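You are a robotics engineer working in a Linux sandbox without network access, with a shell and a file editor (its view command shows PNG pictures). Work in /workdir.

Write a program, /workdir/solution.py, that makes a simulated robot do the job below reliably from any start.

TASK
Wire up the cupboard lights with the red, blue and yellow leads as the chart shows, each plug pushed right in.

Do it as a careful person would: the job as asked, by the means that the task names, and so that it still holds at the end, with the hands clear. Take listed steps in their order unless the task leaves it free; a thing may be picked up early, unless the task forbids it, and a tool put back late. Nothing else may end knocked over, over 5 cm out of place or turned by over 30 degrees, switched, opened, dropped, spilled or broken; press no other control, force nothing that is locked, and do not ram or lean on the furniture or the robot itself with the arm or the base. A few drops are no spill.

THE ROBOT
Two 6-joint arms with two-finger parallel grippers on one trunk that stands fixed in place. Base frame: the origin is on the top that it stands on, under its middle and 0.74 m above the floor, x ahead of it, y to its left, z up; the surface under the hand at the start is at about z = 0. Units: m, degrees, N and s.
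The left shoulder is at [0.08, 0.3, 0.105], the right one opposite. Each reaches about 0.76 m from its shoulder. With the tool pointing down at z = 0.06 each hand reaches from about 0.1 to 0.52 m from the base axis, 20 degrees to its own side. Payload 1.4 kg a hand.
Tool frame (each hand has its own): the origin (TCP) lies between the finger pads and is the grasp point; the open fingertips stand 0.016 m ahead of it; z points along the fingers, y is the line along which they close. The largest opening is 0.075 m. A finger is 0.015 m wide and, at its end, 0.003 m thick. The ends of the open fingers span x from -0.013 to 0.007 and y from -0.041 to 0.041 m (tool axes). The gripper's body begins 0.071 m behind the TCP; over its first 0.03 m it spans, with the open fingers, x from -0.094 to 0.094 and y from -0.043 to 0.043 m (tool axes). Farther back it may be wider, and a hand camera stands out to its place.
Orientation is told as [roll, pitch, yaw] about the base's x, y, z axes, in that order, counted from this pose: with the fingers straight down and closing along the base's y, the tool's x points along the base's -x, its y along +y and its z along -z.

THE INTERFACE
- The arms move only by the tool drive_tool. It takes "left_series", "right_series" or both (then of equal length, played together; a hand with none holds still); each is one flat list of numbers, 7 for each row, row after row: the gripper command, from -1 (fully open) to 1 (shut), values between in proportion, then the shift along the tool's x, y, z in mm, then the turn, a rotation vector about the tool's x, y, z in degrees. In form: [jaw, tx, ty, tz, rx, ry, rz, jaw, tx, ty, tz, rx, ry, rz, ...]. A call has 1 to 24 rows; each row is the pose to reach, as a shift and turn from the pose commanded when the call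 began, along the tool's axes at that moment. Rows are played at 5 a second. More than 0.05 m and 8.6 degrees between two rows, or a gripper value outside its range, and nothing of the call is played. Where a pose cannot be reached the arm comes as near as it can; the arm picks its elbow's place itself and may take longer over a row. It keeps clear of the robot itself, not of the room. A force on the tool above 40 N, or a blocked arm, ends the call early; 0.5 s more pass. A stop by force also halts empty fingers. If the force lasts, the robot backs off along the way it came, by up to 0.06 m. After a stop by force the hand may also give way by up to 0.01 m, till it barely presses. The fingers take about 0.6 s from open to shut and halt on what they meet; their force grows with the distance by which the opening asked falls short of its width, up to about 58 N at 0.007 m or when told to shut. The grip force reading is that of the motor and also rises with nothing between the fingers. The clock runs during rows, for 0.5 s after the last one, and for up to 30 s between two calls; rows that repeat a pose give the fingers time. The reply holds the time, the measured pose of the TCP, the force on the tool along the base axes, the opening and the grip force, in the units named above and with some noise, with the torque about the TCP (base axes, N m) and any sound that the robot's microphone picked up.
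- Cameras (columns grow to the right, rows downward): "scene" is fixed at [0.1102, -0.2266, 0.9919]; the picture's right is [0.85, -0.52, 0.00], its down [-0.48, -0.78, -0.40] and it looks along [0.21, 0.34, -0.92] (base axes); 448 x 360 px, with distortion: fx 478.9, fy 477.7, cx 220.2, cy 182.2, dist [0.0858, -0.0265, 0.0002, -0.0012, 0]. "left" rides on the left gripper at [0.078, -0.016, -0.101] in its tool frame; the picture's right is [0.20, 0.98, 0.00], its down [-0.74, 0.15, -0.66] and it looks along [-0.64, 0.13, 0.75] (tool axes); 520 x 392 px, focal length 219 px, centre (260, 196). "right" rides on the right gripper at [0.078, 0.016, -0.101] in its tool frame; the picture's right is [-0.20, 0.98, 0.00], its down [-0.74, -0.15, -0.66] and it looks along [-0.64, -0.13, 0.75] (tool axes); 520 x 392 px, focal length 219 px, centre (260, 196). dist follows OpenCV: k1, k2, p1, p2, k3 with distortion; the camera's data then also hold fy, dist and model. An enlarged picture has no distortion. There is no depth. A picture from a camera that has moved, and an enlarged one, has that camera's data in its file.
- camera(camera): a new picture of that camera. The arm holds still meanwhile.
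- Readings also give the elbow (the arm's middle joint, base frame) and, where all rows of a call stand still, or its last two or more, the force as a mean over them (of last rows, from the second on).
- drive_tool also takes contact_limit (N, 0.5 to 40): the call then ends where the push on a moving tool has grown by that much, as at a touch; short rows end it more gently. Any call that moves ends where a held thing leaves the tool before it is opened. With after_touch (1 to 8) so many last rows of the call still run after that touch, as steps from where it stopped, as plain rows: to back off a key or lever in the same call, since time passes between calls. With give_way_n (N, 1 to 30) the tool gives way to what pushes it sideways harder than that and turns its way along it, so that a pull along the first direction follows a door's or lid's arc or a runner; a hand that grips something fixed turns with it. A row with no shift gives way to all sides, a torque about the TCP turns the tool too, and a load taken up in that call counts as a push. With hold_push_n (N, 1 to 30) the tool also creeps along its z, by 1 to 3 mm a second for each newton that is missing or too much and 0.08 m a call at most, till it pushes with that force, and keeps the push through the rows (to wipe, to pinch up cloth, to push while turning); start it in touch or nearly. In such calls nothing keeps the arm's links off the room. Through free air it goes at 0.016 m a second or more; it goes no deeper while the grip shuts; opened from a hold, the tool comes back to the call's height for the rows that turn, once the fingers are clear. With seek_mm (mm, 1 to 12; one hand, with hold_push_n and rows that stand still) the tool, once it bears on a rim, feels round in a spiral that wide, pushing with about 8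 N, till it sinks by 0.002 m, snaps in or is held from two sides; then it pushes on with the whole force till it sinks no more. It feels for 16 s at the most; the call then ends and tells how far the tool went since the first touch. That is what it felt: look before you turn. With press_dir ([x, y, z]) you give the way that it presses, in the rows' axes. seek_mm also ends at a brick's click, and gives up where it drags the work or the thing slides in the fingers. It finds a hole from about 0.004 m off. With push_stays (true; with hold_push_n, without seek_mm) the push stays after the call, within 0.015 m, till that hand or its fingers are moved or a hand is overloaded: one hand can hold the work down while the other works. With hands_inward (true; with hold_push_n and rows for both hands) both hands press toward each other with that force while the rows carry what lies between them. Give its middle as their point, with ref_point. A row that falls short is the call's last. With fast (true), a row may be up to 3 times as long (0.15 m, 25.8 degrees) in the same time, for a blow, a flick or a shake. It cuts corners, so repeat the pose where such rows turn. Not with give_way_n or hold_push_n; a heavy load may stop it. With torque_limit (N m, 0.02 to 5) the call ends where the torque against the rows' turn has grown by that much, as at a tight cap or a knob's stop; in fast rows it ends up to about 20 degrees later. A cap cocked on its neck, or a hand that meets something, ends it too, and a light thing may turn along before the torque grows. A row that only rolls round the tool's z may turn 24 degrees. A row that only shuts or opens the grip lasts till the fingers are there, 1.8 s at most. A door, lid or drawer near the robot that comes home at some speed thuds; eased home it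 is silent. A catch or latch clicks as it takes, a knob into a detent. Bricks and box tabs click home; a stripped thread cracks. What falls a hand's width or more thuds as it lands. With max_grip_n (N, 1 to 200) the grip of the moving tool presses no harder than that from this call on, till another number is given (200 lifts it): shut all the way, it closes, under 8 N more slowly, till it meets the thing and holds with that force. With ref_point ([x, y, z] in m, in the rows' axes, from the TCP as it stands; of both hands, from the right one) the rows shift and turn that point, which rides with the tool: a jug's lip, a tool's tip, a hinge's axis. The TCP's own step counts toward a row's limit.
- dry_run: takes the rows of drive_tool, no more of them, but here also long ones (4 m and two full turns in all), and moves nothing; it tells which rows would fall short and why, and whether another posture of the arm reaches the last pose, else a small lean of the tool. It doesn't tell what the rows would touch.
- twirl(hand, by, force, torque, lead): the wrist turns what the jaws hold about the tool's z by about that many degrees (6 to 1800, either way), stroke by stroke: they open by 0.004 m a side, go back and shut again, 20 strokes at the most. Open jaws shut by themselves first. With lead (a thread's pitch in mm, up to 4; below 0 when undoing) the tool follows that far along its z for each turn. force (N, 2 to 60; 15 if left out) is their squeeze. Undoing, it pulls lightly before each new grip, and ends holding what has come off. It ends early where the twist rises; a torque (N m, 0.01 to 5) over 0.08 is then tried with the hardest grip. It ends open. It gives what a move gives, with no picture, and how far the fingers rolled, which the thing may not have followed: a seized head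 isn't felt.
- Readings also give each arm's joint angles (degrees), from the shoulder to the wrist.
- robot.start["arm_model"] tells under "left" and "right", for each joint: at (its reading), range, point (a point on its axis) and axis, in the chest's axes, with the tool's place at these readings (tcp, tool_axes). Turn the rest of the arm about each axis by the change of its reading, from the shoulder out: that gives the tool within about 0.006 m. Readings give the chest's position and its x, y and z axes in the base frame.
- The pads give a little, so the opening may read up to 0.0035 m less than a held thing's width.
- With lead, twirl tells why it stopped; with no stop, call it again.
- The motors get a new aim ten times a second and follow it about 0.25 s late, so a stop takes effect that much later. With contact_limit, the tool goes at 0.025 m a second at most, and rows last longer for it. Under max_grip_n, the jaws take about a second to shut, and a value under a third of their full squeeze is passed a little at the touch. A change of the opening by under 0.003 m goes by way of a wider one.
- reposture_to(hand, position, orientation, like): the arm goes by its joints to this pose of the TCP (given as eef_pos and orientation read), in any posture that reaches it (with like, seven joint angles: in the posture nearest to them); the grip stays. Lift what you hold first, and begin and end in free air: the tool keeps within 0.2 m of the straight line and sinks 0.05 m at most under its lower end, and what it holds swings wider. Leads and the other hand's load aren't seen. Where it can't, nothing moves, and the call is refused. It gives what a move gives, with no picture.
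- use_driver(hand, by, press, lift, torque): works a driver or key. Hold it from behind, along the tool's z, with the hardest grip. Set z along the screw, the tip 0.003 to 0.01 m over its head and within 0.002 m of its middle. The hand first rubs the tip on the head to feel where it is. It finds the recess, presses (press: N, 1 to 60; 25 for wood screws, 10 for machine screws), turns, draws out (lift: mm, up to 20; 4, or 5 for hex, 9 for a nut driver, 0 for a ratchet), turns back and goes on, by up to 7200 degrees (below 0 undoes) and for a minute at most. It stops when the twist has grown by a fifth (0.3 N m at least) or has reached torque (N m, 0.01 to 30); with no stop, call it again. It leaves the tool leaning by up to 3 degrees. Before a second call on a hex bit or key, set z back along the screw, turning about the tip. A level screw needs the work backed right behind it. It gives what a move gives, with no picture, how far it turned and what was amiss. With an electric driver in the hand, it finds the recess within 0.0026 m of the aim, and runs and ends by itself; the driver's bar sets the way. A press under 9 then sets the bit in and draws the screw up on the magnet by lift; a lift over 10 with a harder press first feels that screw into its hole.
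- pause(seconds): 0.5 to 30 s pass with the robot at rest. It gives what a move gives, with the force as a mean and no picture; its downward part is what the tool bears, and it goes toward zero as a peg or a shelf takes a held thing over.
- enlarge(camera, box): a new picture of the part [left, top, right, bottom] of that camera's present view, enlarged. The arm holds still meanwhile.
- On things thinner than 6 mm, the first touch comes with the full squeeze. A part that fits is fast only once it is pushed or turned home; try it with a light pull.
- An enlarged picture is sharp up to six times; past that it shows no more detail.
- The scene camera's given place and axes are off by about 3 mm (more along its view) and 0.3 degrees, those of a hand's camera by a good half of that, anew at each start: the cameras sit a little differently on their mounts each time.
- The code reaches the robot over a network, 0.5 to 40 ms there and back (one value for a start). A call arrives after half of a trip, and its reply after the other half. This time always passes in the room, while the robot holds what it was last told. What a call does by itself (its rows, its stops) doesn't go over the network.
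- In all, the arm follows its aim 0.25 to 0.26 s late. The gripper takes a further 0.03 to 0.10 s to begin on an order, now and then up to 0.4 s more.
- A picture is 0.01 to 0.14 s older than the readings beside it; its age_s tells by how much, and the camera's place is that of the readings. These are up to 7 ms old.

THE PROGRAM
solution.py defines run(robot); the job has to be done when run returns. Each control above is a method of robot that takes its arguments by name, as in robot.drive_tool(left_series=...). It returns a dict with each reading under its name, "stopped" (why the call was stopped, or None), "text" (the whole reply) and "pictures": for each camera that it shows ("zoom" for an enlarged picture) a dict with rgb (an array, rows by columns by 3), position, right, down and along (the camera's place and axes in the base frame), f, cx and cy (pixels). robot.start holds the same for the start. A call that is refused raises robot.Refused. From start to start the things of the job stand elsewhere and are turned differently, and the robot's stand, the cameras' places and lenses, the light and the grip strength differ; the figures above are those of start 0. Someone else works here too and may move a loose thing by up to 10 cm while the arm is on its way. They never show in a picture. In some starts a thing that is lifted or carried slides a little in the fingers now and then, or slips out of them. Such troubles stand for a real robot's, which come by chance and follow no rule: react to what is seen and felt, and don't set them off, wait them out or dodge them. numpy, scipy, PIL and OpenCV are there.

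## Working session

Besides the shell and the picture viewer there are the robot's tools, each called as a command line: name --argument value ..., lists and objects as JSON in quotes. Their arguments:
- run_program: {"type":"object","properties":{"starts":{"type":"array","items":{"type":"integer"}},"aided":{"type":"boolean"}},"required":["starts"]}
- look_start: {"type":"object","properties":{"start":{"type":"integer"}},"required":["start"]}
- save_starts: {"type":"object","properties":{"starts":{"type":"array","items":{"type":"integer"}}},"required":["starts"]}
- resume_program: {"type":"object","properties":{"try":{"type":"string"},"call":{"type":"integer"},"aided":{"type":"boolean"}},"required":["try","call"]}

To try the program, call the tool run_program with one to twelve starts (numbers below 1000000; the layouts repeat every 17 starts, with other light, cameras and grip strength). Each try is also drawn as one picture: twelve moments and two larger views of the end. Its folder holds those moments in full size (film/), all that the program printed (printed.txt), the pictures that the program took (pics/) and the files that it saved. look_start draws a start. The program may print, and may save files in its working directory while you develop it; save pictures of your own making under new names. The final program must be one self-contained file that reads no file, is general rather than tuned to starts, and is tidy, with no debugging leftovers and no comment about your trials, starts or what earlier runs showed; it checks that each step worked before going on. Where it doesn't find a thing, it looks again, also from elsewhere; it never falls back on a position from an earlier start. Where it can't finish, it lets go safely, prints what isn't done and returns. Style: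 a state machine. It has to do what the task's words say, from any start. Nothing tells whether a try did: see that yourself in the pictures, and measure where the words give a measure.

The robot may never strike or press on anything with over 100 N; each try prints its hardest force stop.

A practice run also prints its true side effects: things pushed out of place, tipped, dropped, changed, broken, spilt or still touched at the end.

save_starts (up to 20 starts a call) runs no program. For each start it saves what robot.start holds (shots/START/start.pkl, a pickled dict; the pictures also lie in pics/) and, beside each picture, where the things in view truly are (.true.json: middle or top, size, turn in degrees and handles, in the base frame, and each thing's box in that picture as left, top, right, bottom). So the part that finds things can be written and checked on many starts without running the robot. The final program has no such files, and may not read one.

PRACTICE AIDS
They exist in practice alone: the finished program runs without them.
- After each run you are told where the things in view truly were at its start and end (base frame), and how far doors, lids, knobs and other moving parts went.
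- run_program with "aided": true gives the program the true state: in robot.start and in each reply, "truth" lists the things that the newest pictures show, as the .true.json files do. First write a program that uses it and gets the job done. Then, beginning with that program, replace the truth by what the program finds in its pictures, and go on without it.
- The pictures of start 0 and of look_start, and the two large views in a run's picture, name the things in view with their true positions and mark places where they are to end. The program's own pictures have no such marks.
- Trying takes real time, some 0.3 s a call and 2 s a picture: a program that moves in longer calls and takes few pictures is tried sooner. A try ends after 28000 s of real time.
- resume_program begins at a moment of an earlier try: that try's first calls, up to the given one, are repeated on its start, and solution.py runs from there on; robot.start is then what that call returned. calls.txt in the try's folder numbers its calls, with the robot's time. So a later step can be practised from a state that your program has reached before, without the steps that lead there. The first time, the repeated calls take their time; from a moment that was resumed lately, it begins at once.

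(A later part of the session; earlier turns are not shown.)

View /workdir/v/a.png

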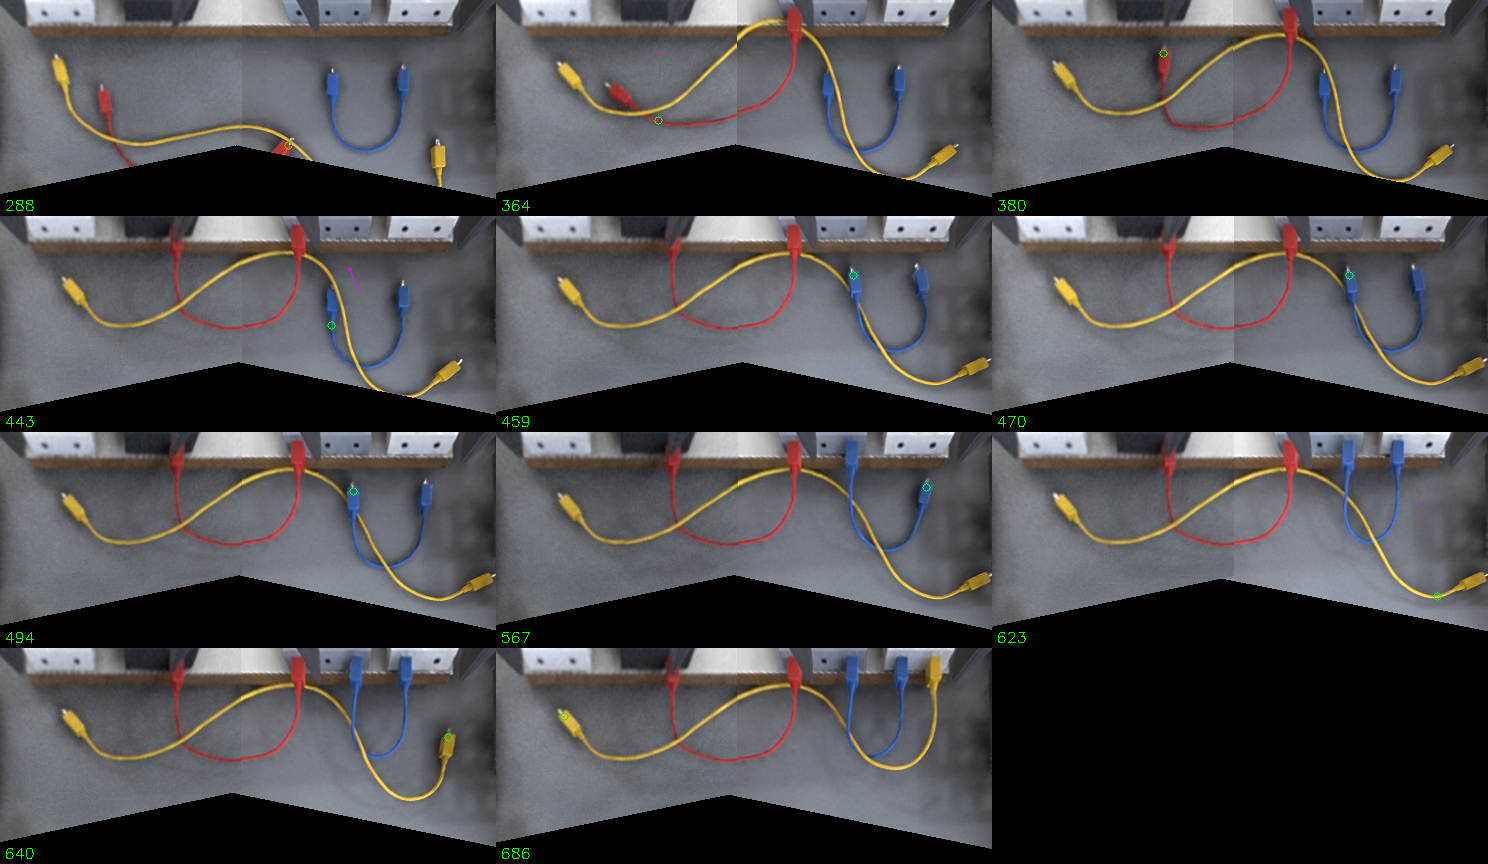

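```bash
cd /workdir && ls && cat mk.sh && wc -l src/*.py && cat src/a_geom.py src/b_board.py
```

```text
dev
mk.sh
pics
runs
shots
solution.py
src
start0
v
#!/bin/sh
cd /workdir; cat src/[a-y]_*.py "$@" dev/logger.py > solution.py; python3 -c "import ast;ast.parse(open('solution.py').read())"
  129 src/a_geom.py
  219 src/b_board.py
  178 src/c_plug.py
  176 src/d_bench.py
  250 src/e_arm.py
  252 src/f_plan.py
  362 src/g_job.py
 1566 total
"""Wires up the cupboard lights: a state machine that finds the leads and plugs them in by the chart."""

from collections import Counter, namedtuple
from contextlib import suppress
from dataclasses import dataclass
from enum import Enum, auto
from itertools import chain, islice, product

import cv2
import numpy as np
from scipy.sparse import csgraph
from scipy.spatial import cKDTree
from scipy.spatial.transform import Rotation

MM = 1e-3
DEG = np.pi / 180
X, Y, Z = np.eye(3)
HANDS = ("left", "right")


# ---------------------------------------------------------------- geometry

def turn(vector):
    return cv2.Rodrigues(np.asarray(vector, float))[0]


def turn_vector(matrix):
    return Rotation.from_matrix(matrix).as_rotvec()


def skew(v):
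    return np.array([[0, -v[2], v[1]], [v[2], 0, -v[0]], [-v[1], v[0], 0]])


def norm(v):
    return np.linalg.norm(v, axis=-1)


def wrap(angle):
    return (angle + np.pi) % (2 * np.pi) - np.pi


def resample(line, spacing):
    """Evenly spaced points along a line."""
    way = np.r_[0, np.cumsum(norm(np.diff(line, axis=0)))]
    return np.array([np.interp(np.arange(0, way[-1] + 1e-9, spacing), way, c) for c in line.T]).T


def pointing(yaw=0.0, pitch=0.0, roll=0.0):
    """Tool axes, counted from fingers straight down; a negative pitch points them ahead."""
    return turn(Z * yaw) @ turn(Y * pitch) @ turn(X * roll) @ np.diag([-1.0, 1.0, -1.0])


class Pose:
    """A place p and axes R. A step is a shift and a turn about p, both in the outer frame."""

    def __init__(self, p, R=np.eye(3)):
        self.p, self.R = np.array(p, float), np.array(R, float)

    def __matmul__(self, other):
        if isinstance(other, Pose):
            return Pose(self.p + self.R @ other.p, self.R @ other.R)
        return self.p + np.asarray(other, float) @ self.R.T

    def inverse(self):
        return Pose(-self.p @ self.R, self.R.T)

    def shifted(self, shift):
        return Pose(self.p + shift, self.R)

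    def stepped(self, step):
        return Pose(self.p + step[:3], turn(step[3:]) @ self.R)

    def step_to(self, other):
        return np.r_[other.p - self.p, turn_vector(other.R @ self.R.T)]

    @property
    def heading(self):
        return np.arctan2(self.R[1, 0], self.R[0, 0])


class View:
    """A picture and the pose of the camera that took it."""

    def __init__(self, picture, pose):
        self.rgb = picture["rgb"].astype(np.float32)
        self.gray = self.rgb.mean(axis=2)
        self.f = picture["f"]
        self.centre = np.array([picture["cx"], picture["cy"]])
        self.size = np.array(self.gray.shape[::-1])
        self.pose = pose
        self.marks = 0
        self.tints = {}

    def depth(self, points):
        return (points - self.pose.p) @ self.pose.R[:, 2]

    def project(self, points):
        d = (points - self.pose.p) @ self.pose.R
        return self.centre + self.f * d[..., :2] / np.maximum(d[..., 2:], MM)

    def hit(self, pixels, height):
        """Where the rays of these pixels meet a level plane; far away where they don't."""
        flat = (np.asarray(pixels, float) - self.centre) / self.f
        rays = np.concatenate([flat, np.ones_like(flat[..., :1])], axis=-1) @ self.pose.R.T
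        return self.pose.p + rays * (height - self.pose.p[2]) / np.minimum(rays[..., 2:], -1e-3)

    def sample(self, image, pixels):
        at = (pixels - 0.5).astype(np.float32)
        return cv2.remap(image, at[..., 0], at[..., 1], cv2.INTER_LINEAR, borderMode=cv2.BORDER_REPLICATE)

    def shows(self, pixels, margin=0):
        return np.all((pixels > margin) & (pixels < self.size - margin), axis=-1)

    def slope(self, point):
        """How a point's pixel changes as the point shifts."""
        d = (point - self.pose.p) @ self.pose.R
        return self.f / d[2] * np.array([[1, 0, -d[0] / d[2]], [0, 1, -d[1] / d[2]]]) @ self.pose.R.T

    def camera_slope(self, point):
        """How a point's pixel changes as the camera steps."""
        slope = self.slope(point)
        return np.hstack([-slope, slope @ skew(point - self.pose.p)])


def camera_pose(picture):
    axes = np.array([picture["right"], picture["down"], picture["along"]], float).T
    return Pose(picture["position"], Rotation.from_matrix(axes).as_matrix())


# ---------------------------------------------------------------- the board
# All planning is done in the board's frame: x = 0 is the plane of the socket faces, +x leads
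# into the sockets, y runs along the board to the left and z = 0 is the bench. Sizes are in mm.

SOCKET_HEIGHT = 31.0
SOCKETS = {
    "light A IN": 234.0, "light A LINK": 198.0, "driver OUT": 87.0, "switch IN": -81.0,
    "switch AUX": -113.0, "switch OUT": -145.0, "light B IN": -199.0, "light B LINK": -235.0,
}
CHART = (
    ("red", "driver OUT", "switch IN"),
    ("blue", "switch OUT", "light B IN"),
    ("yellow", "light B LINK", "light A IN"),
)
BOARD_BOXES = np.array([  # lowest and highest corner of the plank and of what stands on it
    [[-3, -260, 0], [103, 260, 20]],
    [[0, 180, 20], [90, 252, 45]],
    [[0, 64, 20], [60, 144, 49]],
    [[0, -161, 20], [48, -65, 45]],
    [[0, -253, 20], [90, -181, 45]],
]) * MM
DOTS = 10  # per mm, in the drawings of the marks


def socket_place(name):
    return np.array([0.0, SOCKETS[name], SOCKET_HEIGHT]) * MM


def arc(x, y, rx, ry, start, end):
    angles = np.linspace(start, end, 17) * DEG
    return list(zip(x + rx * np.cos(angles), y + ry * np.sin(angles)))


def stem(x):
    return [(x, -0.2), (x, 1.2)]


LETTERS = {  # width and strokes, in letter heights
    "A": (1.050, [[(.1, -.1), (.49, 1)], [(.56, 1), (.95, -.1)], [(.3, .335), (.75, .335)]]),
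    "B": (1.050, [stem(.2), [(.2, .93), *arc(.58, .725, .24, .205, 90, -90), (.2, .52)],
                  [*arc(.62, .295, .26, .225, 90, -90), (.2, .07)]]),
    "C": (1.050, [arc(.56, .5, .4, .43, 35, 325)]),
    "H": (1.050, [stem(.2), stem(.85), [(.2, .51), (.85, .51)]]),
    "I": (0.404, [stem(.2)]),
    "K": (1.050, [stem(.2), [(.28, .42), (.98, 1.12)], [(.48, .55), (1, -.1)]]),
    "L": (0.888, [[(.2, 1.2), (.2, .07), (.76, .07)]]),
    "N": (1.050, [stem(.19), stem(.86), [(.25, 1), (.8, 0)]]),
    "O": (1.131, [arc(.565, .5, .4, .43, 0, 360)]),
    "S": (0.969, [arc(.48, .73, .29, .2, 20, 270) + arc(.49, .29, .32, .22, 90, -165)]),
    "T": (0.888, [[(.444, -.2), (.444, .93)], [(.1, .93), (.79, .93)]]),
    "U": (1.050, [[(.19, 1.2), *arc(.525, .38, .335, .31, 180, 360), (.86, 1.2)]]),
    "W": (1.372, [[(.08, 1.1), (.35, 0), (.686, .95), (1.02, 0), (1.29, 1.1)]]),
    "X": (0.969, [[(.06, -.1), (.87, 1.1)], [(.1, 1.1), (.91, -.1)]]),
}


def draw_word(word, height):
    size = height * DOTS
    length = sum(LETTERS[c][0] for c in word) * size
    image = np.zeros((int(size + 4 * DOTS), int(length + 2 * DOTS)), np.uint8)
    middle = (np.array(image.shape[::-1]) - 1) / 2
    pen = middle + [-length / 2, size / 2]
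    for letter in word:
        width, strokes = LETTERS[letter]
        lines = [np.round((np.array(s) * [size, -size] + pen) * 16).astype(np.int32) for s in strokes]
        cv2.polylines(image, lines, False, 255, round(0.18 * size), cv2.LINE_AA, 4)
        pen = pen + [width * size, 0]
    band = np.clip(size / 2 + 0.5 - abs(np.arange(len(image)) - middle[1]), 0, 1)
    return image * band[:, None] / 255


def grid(half):
    steps = (np.arange(2 * half * DOTS) + 0.5) / DOTS - half
    return np.meshgrid(steps, -steps)


def draw_disc(radius, half):
    return np.clip((radius - np.hypot(*grid(half))) * DOTS + 0.5, 0, 1)


class Mark:
    """A flat pattern on the board, on a top face or (up = Z) on a socket face."""

    def __init__(self, place, image, up=X):
        self.place = np.array(place, float) * MM
        self.image = image.astype(np.float32)
        self.right, self.up = -Y, up

    def find(self, view, reach, least, most=1):
        """Pixels within reach of the expected one that look like the mark, with their scores."""
        sight = view.pose.p - self.place
        expected = view.project(self.place)
        if (sight @ np.cross(self.right, self.up) < 0.22 * norm(sight)
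                or view.depth(self.place) < 30 * MM or not view.shows(expected, -reach)):
            return []
        scale = norm(view.project(self.place + MM * np.array([self.right, self.up])) - expected)
        extent = np.array(self.image.shape[::-1]) / DOTS
        if min(extent * scale) < 4.5:
            return []
        size = np.clip(np.round(extent * scale * (1.5 if reach < 12 else 1)), 7, 90).astype(int)
        pitch = extent / size
        blur = 0.9 * DOTS / scale
        pattern = cv2.GaussianBlur(self.image, (0, 0), blur[0], sigmaY=blur[1], borderType=cv2.BORDER_REPLICATE)
        pattern = cv2.resize(pattern, tuple(size), interpolation=cv2.INTER_AREA)
        border = (np.minimum(reach / scale, 1.3 * reach / scale[0]) / pitch).astype(int) + 2
        across, down = ((np.arange(n + 2 * b) + 0.5 - n / 2 - b) * d for n, b, d in zip(size, border, pitch))
        pixels = view.project(self.place + MM * (across[None, :, None] * self.right - down[:, None, None] * self.up))
        score = cv2.matchTemplate(view.sample(view.gray, pixels), pattern, cv2.TM_CCOEFF_NORMED)
        seen, (w, h) = view.shows(pixels), size - 1
        whole = seen[:-h, :-w] & seen[h:, :-w] & seen[:-h, w:] & seen[h:, w:]
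        whole = cv2.erode(whole.astype(np.uint8), np.ones((3, 3)), borderValue=0) > 0
        peaks = whole & (score > least) & (score == cv2.dilate(score, np.ones((5, 5))))
        found = []
        for i, j in sorted(zip(*np.nonzero(peaks)), key=lambda at: -score[at])[:most]:
            offset = (np.array([j, i]) + summit(score[i - 1:i + 2, j - 1:j + 2]) - border) * pitch * MM
            found.append((view.project(self.place + offset[0] * self.right - offset[1] * self.up), score[i, j]))
        return found


def summit(n):
    """Where a 3 by 3 block of values peaks, from its middle."""
    n = n.astype(float)
    mixed = (n[2, 2] + n[0, 0] - n[0, 2] - n[2, 0]) / 4
    curve = np.array([[n[1, 2] + n[1, 0] - 2 * n[1, 1], mixed], [mixed, n[2, 1] + n[0, 1] - 2 * n[1, 1]]])
    slope = np.array([n[1, 2] - n[1, 0], n[2, 1] - n[0, 1]]) / 2
    return np.clip(-np.linalg.solve(curve - 1e-6 * np.eye(2), slope), -1, 1)


def board_marks():
    marks = [Mark((9.7, 87.2, 48.6), draw_word("OUT", 6.95)), Mark((33.65, -145.8, 44.6), -draw_disc(7.8, 10))]
    words = [("IN", 8.7, (9.7, -80.7, 44.6)), ("AUX", 6.85, (9.7, -112.7, 44.6)),
             ("OUT", 6.95, (9.7, -144.7, 44.6)), ("SWITCH", 5.4, (33.7, -114.1, 44.6))]
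    for lamp, y in (("A", 216.0), ("B", -217.0)):
        words += [("IN", 8.7, (9.7, y + 18.3, 44.6)), ("LI", 7.95, (9.7, y - 9.45, 44.6)),
                  ("NK", 7.95, (9.7, y - 23.1, 44.6)), (lamp, 15.2, (56.6, y + 0.2, 40.9))]
    marks += [Mark(place, -draw_word(word, height)) for word, height, place in words]
    hole, rim = draw_disc(3.2, 6), draw_disc(3.9, 6) - draw_disc(3.2, 6)
    looks = {"light": -hole - 0.3 * rim, "switch": -hole + 0.3 * rim, "driver": rim - 0.2 * hole}
    marks += [Mark((0, y, SOCKET_HEIGHT), looks[name.split()[0]], Z) for name, y in SOCKETS.items()]
    across, up = grid(3)
    marks += [Mark((x, y, 48.4), (across * side > 0) & (up * end > 0))  # corners of the driver's label
              for side, y in ((1, 139.05), (-1, 70.75)) for end, x in ((1, 23.25), (-1, 53.6))]
    return marks


MARKS = board_marks()


def consistent_matches(view, doubt):
    """The best set of matches that a single camera pose explains, and its score."""
    found = []
    for index, mark in enumerate(MARKS):
        if view.depth(mark.place) > 30 * MM:
            slope = view.camera_slope(mark.place)
            reach = min(3 * np.sqrt(np.linalg.eigvalsh(slope @ doubt @ slope.T)[1]) + 3, 130)
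            found += [(index, slope, pixel, pixel - view.project(mark.place), score)
                      for pixel, score in mark.find(view, reach, 0.6, 3)]
    if not found:
        return [], 0
    ids, slopes, pixels, errors, scores = map(np.array, zip(*found))
    noise = np.eye(2) * (0.8 + view.f / 500) ** 2
    best, best_total = [], 0
    for k in np.argsort(-scores)[:25]:
        step, rest, chosen, total, free = np.zeros(6), doubt, [], 0, np.ones(len(ids), bool)
        while True:
            scatter = slopes @ rest @ slopes.transpose(0, 2, 1) + noise
            misses = errors - slopes @ step
            odd = np.einsum("ni,ni->n", misses, np.linalg.solve(scatter, misses[..., None])[..., 0])
            worth = 40 * (scores - 0.5) - odd / 2 - np.log(np.linalg.det(scatter) / np.linalg.det(noise)) / 2
            worth[~free | (odd > 12)] = -99
            if chosen:
                k = worth.argmax()
                if worth[k] < 0:
                    break
            gain = rest @ slopes[k].T @ np.linalg.inv(scatter[k])
            step, rest = step + gain @ misses[k], rest - gain @ slopes[k] @ rest
            chosen.append(k)
            total += worth[k]
            free &= ids != ids[k]
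        if total > best_total:
            best, best_total = chosen, total
    return [(MARKS[ids[k]], pixels[k]) for k in best], best_total


def fit_camera(view, matches, expected, doubt):
    """Moves the view's camera to explain the matches; returns their information and gradient."""
    prior = np.linalg.inv(doubt)
    for tolerance in (400, 400, 9, 9, 9, 9):
        information, gradient = np.zeros((6, 6)), np.zeros(6)
        for mark, pixel in matches:
            slope, miss = view.camera_slope(mark.place), pixel - view.project(mark.place)
            variance = 0.15 ** 2 + (view.f * 0.04 * MM / norm(mark.place - view.pose.p)) ** 2
            weight = 1 / (variance + miss @ miss / tolerance)
            information += weight * slope.T @ slope
            gradient += weight * slope.T @ miss
        step = np.linalg.solve(information + prior, gradient - prior @ expected.step_to(view.pose))
        view.pose = view.pose.stepped(step)
    return information, gradient - information @ step


def sight_board(view, doubt, fewest=4):
    """Corrects the view's pose by the board's marks. Returns what fit_camera does, or None."""
    expected = view.pose
    matches, _ = consistent_matches(view, doubt)
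    zoom = max(1, view.f / 400)
    for reach in (4, 2):
        if len(matches) < fewest:
            break
        fit_camera(view, matches, expected, doubt)
        matches = [(mark, pixel) for mark in MARKS for pixel, _ in mark.find(view, reach * zoom, 0.78)]
    if len(matches) >= fewest:
        result = fit_camera(view, matches, expected, doubt)
        view.marks = sum(norm(pixel - view.project(mark.place)) < 0.8 * zoom for mark, pixel in matches)
        if view.marks >= fewest:
            return result
    view.pose = expected
    return None
```

```bash
cd /workdir && cat src/c_plug.py src/d_bench.py
```

```text
# ---------------------------------------------------------------- the plugs
# A plug's frame lies in the middle of the body's front face, with x along the pin.

PLUG_WIDTH, PLUG_LENGTH, PIN_LENGTH = np.array([13.0, 25.0, 9.0]) * MM
TIP, MIDDLE, BOOT = X * PIN_LENGTH, -X * PLUG_LENGTH / 2, -X * 36 * MM  # the lead leaves at the boot
# How far a plug may be from where it is expected: along and about its x, y and z, in mm and degrees.
LYING = (20, 20, 0.3, 1.5, 1.5, 30)
GRIPPED = (1, 3, 0.3, 3, 0.7, 5)
CARRIED = (0.5, 0.4, 0.7, 1, 2, 1)
SLID = (3, 1, 3, 2, 8, 4)
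SOCKETED = (6, 0.5, 0.4, 8, 2, 2)
CLEAR = 1.0  # the rating of a lying plug that is seen whole
TINTS = {  # a mix of red, green and blue that is zero for grey and wood; the leading channel; the least ratio
    "red": ((1.0, -1.6, 0.6), 0, 0.27),
    "blue": ((-0.6, -0.4, 1.0), 2, 0.24),
    "yellow": ((-0.4, 1.4, -1.0), 1, 0.38),
}


def plug_parts(width=12.7, length=24.9, rounding=1.45, boot=(4.05, 2.35, 36.3)):
    """Points that span the body, the boot and the first bit of the lead."""
    quarter = np.linspace(0, 90, 5) * DEG
    octant = np.array([(np.cos(a) * np.cos(b), np.cos(a) * np.sin(b), np.sin(a)) for a in quarter for b in quarter])
    corner = np.array([length, width, width]) / 2 + rounding * (octant - 1)
    body = np.vstack([corner * (x, y, z) for x in (-1, 1) for y in (-1, 1) for z in (-1, 1)]) - X * 12.5

    def rings(*cuts):
        return np.array([(-x, y, z) for x, radius in cuts for y, z in arc(0, 0, radius, radius, 0, 360)])

    return body * MM, rings((25, boot[0]), (boot[2], boot[1])) * MM, rings((37, 2.0), (44, 2.6)) * MM


PLUG_PARTS = plug_parts()
BODY = np.mgrid[-22:-2:2, -4:5:2, 0:1].transpose(1, 2, 3, 0)[:, :, 0] * MM  # points inside it


def tint(view, colour):
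    """How strongly each pixel has the colour, and how far that is above the least for a lead."""
    if colour not in view.tints:
        grey = np.median((view.rgb[::4, ::4] + 4) / (view.gray[::4, ::4, None] + 4), axis=(0, 1))
        rgb = cv2.GaussianBlur(view.rgb / np.clip(grey, 0.8, 1.2).astype(np.float32), (0, 0), 0.6)
        mix, channel, least = TINTS[colour]
        strength = rgb @ np.float32(mix)
        view.tints[colour] = strength, strength / (rgb[..., channel] + 12) / np.float32(least)
    return view.tints[colour]


def colour_mask(view, colour):
    return (tint(view, colour)[1] > 1).astype(np.float32)


def silhouette(view, points):
    """The corners of the points' outline in the picture: places, pixels and the sides' outward normals."""
    pixels = view.project(points)
    order = cv2.convexHull(pixels.astype(np.float32), returnPoints=False).ravel()
    order = np.r_[order, order[0]]
    sides = np.diff(pixels[order], axis=0)
    return points[order], pixels[order], sides[:, ::-1] * (1, -1) / (norm(sides)[:, None] + 1e-9)


def plug_outline(view, plug, hidden_side=0):
    """Places on the plug's outline, with their pixels and outward normals. A finger may hide one side."""
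    shapes = [silhouette(view, plug @ part) for part in PLUG_PARTS]
    scale = view.f / view.depth(plug.p)
    pieces = []
    for shape in shapes[:2]:
        corners, pixels, normals = shape
        way = np.r_[0, np.cumsum(norm(np.diff(pixels, axis=0)))]
        stops = np.linspace(0, way[-1], int(np.clip(way[-1] / scale / (0.6 * MM), 8, 200)), endpoint=False)
        places = np.array([np.interp(stops, way, c) for c in corners.T]).T
        outline = view.project(places)
        x, y, _ = (plug.inverse() @ places).T
        free = (x < -23 * MM) | (hidden_side * y < 2.8 * MM - 0.13 * x) | (hidden_side == 0)
        for other in shapes:
            if other is not shape:
                free &= (outline @ other[2].T - (other[1][:-1] * other[2]).sum(axis=1)).max(axis=1) > 0.4 * MM * scale
        pieces.append((places[free], outline[free], normals[np.searchsorted(way, stops, "right") - 1][free]))
    return map(np.concatenate, zip(*pieces))


def search_plug(view, colour, guesses, reach, hidden_side=0):
    """The guess, shifted across the line of sight by up to reach, whose outline fits the colour best."""
    mask = colour_mask(view, colour)
    steps = np.arange(-reach, reach + 1e-9, MM)
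    shifts = np.stack(np.meshgrid(steps, steps), axis=-1).reshape(-1, 2)
    best = (-1, None)
    for guess in guesses:
        _, outline, normals = plug_outline(view, guess, hidden_side)
        scale = view.f / view.depth(guess.p)
        pixels = outline[None, ::2] + scale * shifts[:, None]
        gap = normals[::2] * max(1.2 * MM * scale, 1)
        score = ((view.sample(mask, pixels - gap) - view.sample(mask, pixels + gap)) * view.shows(pixels)).mean(axis=1)
        if score.max() > best[0]:
            best = (score.max(), guess.shifted(view.pose.R[:, :2] @ shifts[score.argmax()]))
    return best


def edge_misses(view, colour, outline, normals, reach, blur):
    """How far outside each point of an outline the colour ends, in pixels, and where it does end."""
    strength, ratio = tint(view, colour)
    steps = np.arange(-reach - blur, reach + blur, blur / 6)
    pixels = outline[:, None] + steps[None, :, None] * normals[:, None]
    profile = view.sample(strength, pixels)
    drop = profile[:, :-12] - profile[:, 12:]
    edge = (view.sample(ratio, pixels)[:, :-12] > 0.85) & (drop > 0.45 * profile[:, :-12]) & (drop > 5)
    at = (drop * edge).argmax(axis=1)
    rows = np.arange(len(at))
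    window = profile[rows[:, None], at[:, None] + np.arange(13)]
    share = np.clip((window - window[:, -1:]) / np.maximum(drop[rows, at], 1)[:, None], 0, 1)
    return steps[at] + blur / 6 * (share.sum(axis=1) - 0.5), edge[rows, at] & view.shows(outline, reach)


def fit_plug(view, colour, start, expected, freedom, hidden_side=0):
    """Fits a plug's outline to the picture. Returns its pose and the share of the outline that fits."""
    plug, axes = start, np.kron(np.eye(2), expected.R)
    prior = axes / (freedom * np.repeat([MM, DEG], 3)) ** 2 @ axes.T
    for reach in np.array([2.5, 2, 1.5, 1, 0.7, 0.7, 0.7]) * MM:
        places, outline, normals = plug_outline(view, plug, hidden_side)
        scale = view.f / view.depth(plug.p)
        misses, met = edge_misses(view, colour, outline, normals, max(reach * scale, 2), max(0.4 * MM * scale, 2))
        slopes = view.f * normals @ view.pose.R[:, :2].T - np.outer(((outline - view.centre) * normals).sum(axis=1), view.pose.R[:, 2])
        slopes /= view.depth(places)[:, None]
        slopes = np.hstack([slopes, np.cross(places - plug.p, slopes)])
        noise = max(0.25 * reach * scale, 0.5)
        weights = met / (noise ** 2 + misses ** 2) / (1 + misses ** 2 / (2 * noise) ** 2) / 3
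        information = prior + slopes.T @ (weights[:, None] * slopes)
        plug = plug.stepped(np.linalg.solve(information, slopes.T @ (weights * misses) - prior @ expected.step_to(plug)))
    return plug, np.mean(met & (abs(misses) < max(0.45 * MM * scale, 0.9)))


def locate_plug(view, colour, expected, freedom, reach, hidden_side=0):
    """Looks for a plug within reach of where it is expected. Returns what fit_plug does."""
    _, start = search_plug(view, colour, [expected], reach, hidden_side)
    return fit_plug(view, colour, start, expected, freedom, hidden_side)


def lying(middle, heading):
    R = turn(Z * heading)
    return Pose([middle[0], middle[1], PLUG_WIDTH / 2] - R @ MIDDLE, R)


def on_bench(points):
    """Which points lie on the open bench in front of the board."""
    return (points[..., 0] > -0.32) & (points[..., 0] < -5 * MM) & (abs(points[..., 1]) < 0.32)


def rate_lying(view, colour, guess):
    """Fits a plug on the bench and rates it: the outline must fit and the lead must leave at the back."""
    plug, share = fit_plug(view, colour, guess, guess, LYING)
    axis = np.array([np.linspace(-30, -42, 6), np.linspace(10, 20, 6)])[..., None] * X * MM
    behind, ahead = view.sample(colour_mask(view, colour), view.project(plug @ axis)).mean(axis=1)
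    return share + (behind - ahead) / 2, plug


def find_plugs(view, colour):
    """The plugs of a colour that lie on the bench, as (rating, pose)."""
    mask = cv2.morphologyEx(colour_mask(view, colour), cv2.MORPH_CLOSE, np.ones((3, 3))).astype(np.uint8)
    thickness = cv2.distanceTransform(mask, cv2.DIST_L2, 5)
    rows, columns = np.nonzero((thickness > 1.9) & (thickness == cv2.dilate(thickness, np.ones((5, 5)))))
    places = view.hit(np.c_[columns, rows] + 0.5, PLUG_WIDTH / 2)
    radii = thickness[rows, columns] * view.depth(places) / view.f
    plugs, tried = [], []
    for k in np.argsort(-radii):
        place = places[k]
        if not (5 * MM < radii[k] < 13 * MM and on_bench(place)) or any(norm(place - other) < 16 * MM for other in tried):
            continue
        tried.append(place)
        score, guess = search_plug(view, colour, [lying(place, heading) for heading in np.arange(0, 360, 15) * DEG], 7 * MM)
        if score > 0.35:
            middle = view.hit(view.project(guess @ MIDDLE), PLUG_WIDTH / 2)
            fits = [rate_lying(view, colour, lying(middle, guess.heading + flip)) for flip in (0, np.pi)]
            rating, plug = max(fits, key=lambda fit: fit[0])
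            filled = view.sample(colour_mask(view, colour), view.project(plug @ BODY)).mean()
            if rating > (0.7 if filled > 0.8 else CLEAR) and on_bench(plug @ MIDDLE):
                plugs.append((rating, plug))
    return plugs


# ---------------------------------------------------------------- what lies on the bench
# Obstacles are rows of x, y, z and radius.

LEAD_RADIUS = 2.5 * MM
LEAD_LENGTHS = {"red": 340 * MM, "blue": 245 * MM, "yellow": 660 * MM}  # between the faces of the plugs
LINK = 3 * MM  # between the points of a strand
LOOP_HEIGHT = 26 * MM  # of a lead that is plugged in at both ends
CELLS = np.mgrid[-320:-5:2, -320:320:2, 0:1].transpose(1, 2, 3, 0)[:, :, 0] * MM
NEIGHBOUR_BOXES = np.array([  # room left for the racks and the tool block beyond the board's ends
    [[-170, -360, 0], [200, -287, 46]],
    [[-170, 300, 0], [60, 360, 30]],
    [[-75, 304, 0], [5, 360, 80]],
    [[-70, 309, 0], [0, 360, 190]],
]) * MM
End = namedtuple("End", "place plug strand")  # a lead's loose end; its plug or its strand may be unseen


def balls(places, radius):
    return np.c_[places, np.broadcast_to(radius, len(places))]


def lid(low, high):
    """Points all over the top of a box."""
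    xs, ys = (np.linspace(low[k], high[k], int((high[k] - low[k]) / (8 * MM)) + 2) for k in (0, 1))
    return np.array([(x, y, high[2]) for x in xs for y in ys])


FIXTURES = balls(np.vstack([lid(*box) for box in (*BOARD_BOXES, *NEIGHBOUR_BOXES)]), 0)


def plug_balls(plug):
    along, radii = np.array([(5, -5, -12.5, -20, -31, -41), (3, 7.5, 7.5, 7.5, 4.5, 3)]) * MM
    return balls(plug @ np.outer(along, X), radii)


def overlap(plug, other):
    along, across, _ = abs(other.inverse() @ plug @ MIDDLE - MIDDLE)
    return along < PLUG_LENGTH and across < PLUG_WIDTH - 2 * MM


def trace(points):
    """The middle lines of the strands that the points form; gaps where leads cross are bridged."""
    if len(points) == 0:
        return []
    tree = cKDTree(points)
    links = tree.sparse_distance_matrix(tree, 26 * MM, output_type="coo_matrix").tocsr().power(2)
    count, labels = csgraph.connected_components(links)
    strands = []
    for members in (np.flatnonzero(labels == label) for label in range(count)):
        end = members[0]
        for _ in range(2):
            costs, before = csgraph.dijkstra(links, indices=end, return_predecessors=True)
            end = members[costs[members].argmax()]
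        path = [end]
        while before[path[-1]] >= 0:
            path.append(before[path[-1]])
        line = np.array([points[near].mean(axis=0) for near in tree.query_ball_point(points[path], 7 * MM)])
        strands.append(resample(line, LINK))
    return [strand for strand in strands if len(strand) > 8]


def crossings(line, other):
    """The places where two lines cross, seen from above."""
    a, b = (points[:, 0] + 1j * points[:, 1] for points in (line, other))
    along, across, apart = np.diff(a)[:, None], np.diff(b), b[:-1] - a[:-1, None]
    area = (along.conj() * across).imag + 1e-15
    shares = np.array([(apart.conj() * across).imag, (apart.conj() * along).imag]) / area
    return line[np.nonzero(np.all((shares >= 0) & (shares < 1), axis=0))[0]]


def unbroken(view, colour, strand, place):
    """How much of a lead's colour is left where it is faintest near a place."""
    line = resample(strand, 0.5 * MM)
    across = np.cross(np.gradient(line, axis=0), Z) / (0.5 * MM)
    points = line[:, None] + across[:, None] * np.arange(-4, 4.1, 0.5)[:, None] * MM
    strength = view.sample(tint(view, colour)[0], view.project(points)).max(axis=1)
    distance = norm(line - place)
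    return strength[distance < 7 * MM].min() / max(np.median(strength[distance < 25 * MM]), 1)


class Bench:
    """The loose plugs and the course of each lead, as some views show them."""

    def __init__(self, views, seated):
        self.views, self.seated, self.plugs, self.strands = views, dict(seated), {}, {}
        self.certain = 0  # how many of the loose plugs were seen whole and clearly
        for colour in TINTS:
            taken = [socket_place(name) + MIDDLE for name, held in seated.items() if held == colour]
            cells = CELLS + Z * (LOOP_HEIGHT if len(taken) == 2 else LEAD_RADIUS)
            seen, fits = np.zeros(CELLS.shape[:2], bool), []
            for view in views:
                pixels = view.project(cells)
                near = abs(CELLS[..., 1] - view.pose.p[1]) < 0.2
                seen |= near & view.shows(pixels) & (view.sample(colour_mask(view, colour), pixels) > 0.5)
                behind_seated = [view.hit(view.project(place), PLUG_WIDTH / 2) for place in taken]
                fits += [(rating, view.f / view.depth(plug.p), plug) for rating, plug in find_plugs(view, colour)
                         if all(norm(plug @ MIDDLE - place) > 25 * MM for place in behind_seated)]
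            points = cells[seen]
            self.strands[colour] = trace(points[::len(points) // 3000 + 1])
            plugs = []
            for rating, _, plug in sorted(fits, key=lambda fit: -fit[0] - fit[1] / 1e4):
                if len(plugs) + len(taken) < 2 and not any(overlap(plug, other) for other in plugs):
                    plugs.append(plug)
                    self.certain += rating > CLEAR
            self.plugs[colour] = [self.facing_out(plug, colour) for plug in plugs]

    def ways(self, colour, plug=None):
        """A lead's strands, each from either end; with a plug, those that begin on it."""
        ways = [way for strand in self.strands[colour] for way in (strand, strand[::-1])]
        return [way for way in ways if plug is None or norm(way[0] - plug @ MIDDLE) < 25 * MM]

    def facing_out(self, plug, colour):
        """The plug, turned round if its lead seems to leave at its front."""
        ways = [way for way in self.ways(colour, plug) if len(way) > 20]
        backward = ways and all((plug.inverse() @ way[16])[0] > 5 * MM for way in ways)
        return lying(plug @ MIDDLE, plug.heading + np.pi) if backward else plug

    def ends(self, colour):
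        """The loose ends of a lead, from right to left."""
        sockets = [socket_place(name) * (0, 1, 0) for name, held in self.seated.items() if held == colour]
        ends = [End(plug @ MIDDLE, plug, max(self.ways(colour, plug), key=len, default=None)) for plug in self.plugs[colour]]
        for way in sorted(self.ways(colour), key=lambda way: -way[0, 0] - abs(way[0, 1]) / 2):
            taken = sockets + [end.place for end in ends]
            if len(taken) < 2 and len(way) > 15 and all(norm(way[0] - place) > 30 * MM for place in taken):
                ends.append(End(way[0], None, way))
        return sorted(ends, key=lambda end: end.place[1])

    def snares(self, upper, lower):
        """Whether one lead lies over another with an end of it inside its loop: they cross an odd number of times."""
        lead = []
        for a, b in product(self.strands[upper], self.strands[lower]):
            for place in crossings(a, b):
                views = [view for view in self.views if view.shows(view.project(place), 8)] or self.views
                view = min(views, key=lambda view: norm(view.pose.p - place))
                lead.append(unbroken(view, upper, a, place) - unbroken(view, lower, b, place))
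        return len(lead) % 2 == 1 and sum(lead) > 0

    def crossed(self, colour, line):
        """How often the other leads cross a line."""
        return sum(len(crossings(line, strand)) for other in TINTS if other != colour for strand in self.strands[other])

    def hard(self):
        """What the gripper must not touch."""
        return np.vstack([FIXTURES, *(plug_balls(Pose(socket_place(name))) for name in self.seated)])

    def loose_plugs(self, but=None):
        plugs = [plug for plugs in self.plugs.values() for plug in plugs if plug is not but]
        return np.vstack([np.zeros((0, 4)), *map(plug_balls, plugs)])

    def leads(self, colour, but, within=12 * MM):
        """The points of all leads, but for those of one colour that lie along a line."""
        points, line = [np.zeros((0, 3))], cKDTree(but)
        for other, strands in self.strands.items():
            points += [strand[(other != colour) | (line.query(strand)[0] > within)] for strand in strands]
        return balls(np.vstack(points), LEAD_RADIUS)


def follow_plug(view, colour, plug):
    """A lying plug as a nearer view shows it; None if it is no longer there."""
    guesses = [lying(plug @ MIDDLE, plug.heading + swing * DEG) for swing in (0, -8, 8)]
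    _, guess = search_plug(view, colour, guesses, 10 * MM)
    rating, found = rate_lying(view, colour, lying(view.hit(view.project(guess @ MIDDLE), PLUG_WIDTH / 2), guess.heading))
    step = plug.step_to(found)
    return found if rating > 0.75 and norm(step[:3]) < 10 * MM and norm(step[3:]) < 15 * DEG else None


def follow_lead(view, colour, pinch):
    """A place on a lead, shifted across it to where a nearer view shows it; None if it is no longer there."""
    across = np.arange(-12, 12.1, 0.5) * MM
    points = np.stack(np.broadcast_arrays(np.arange(-8, 9)[:, None] * MM, across, LEAD_RADIUS), axis=-1)
    cover = view.sample(colour_mask(view, colour), view.project(pinch @ points)).mean(axis=0)
    if cover.max() < 0.5:
        return None
    return pinch.shifted(pinch.R @ Y * np.average(across, weights=cover ** 4))
```

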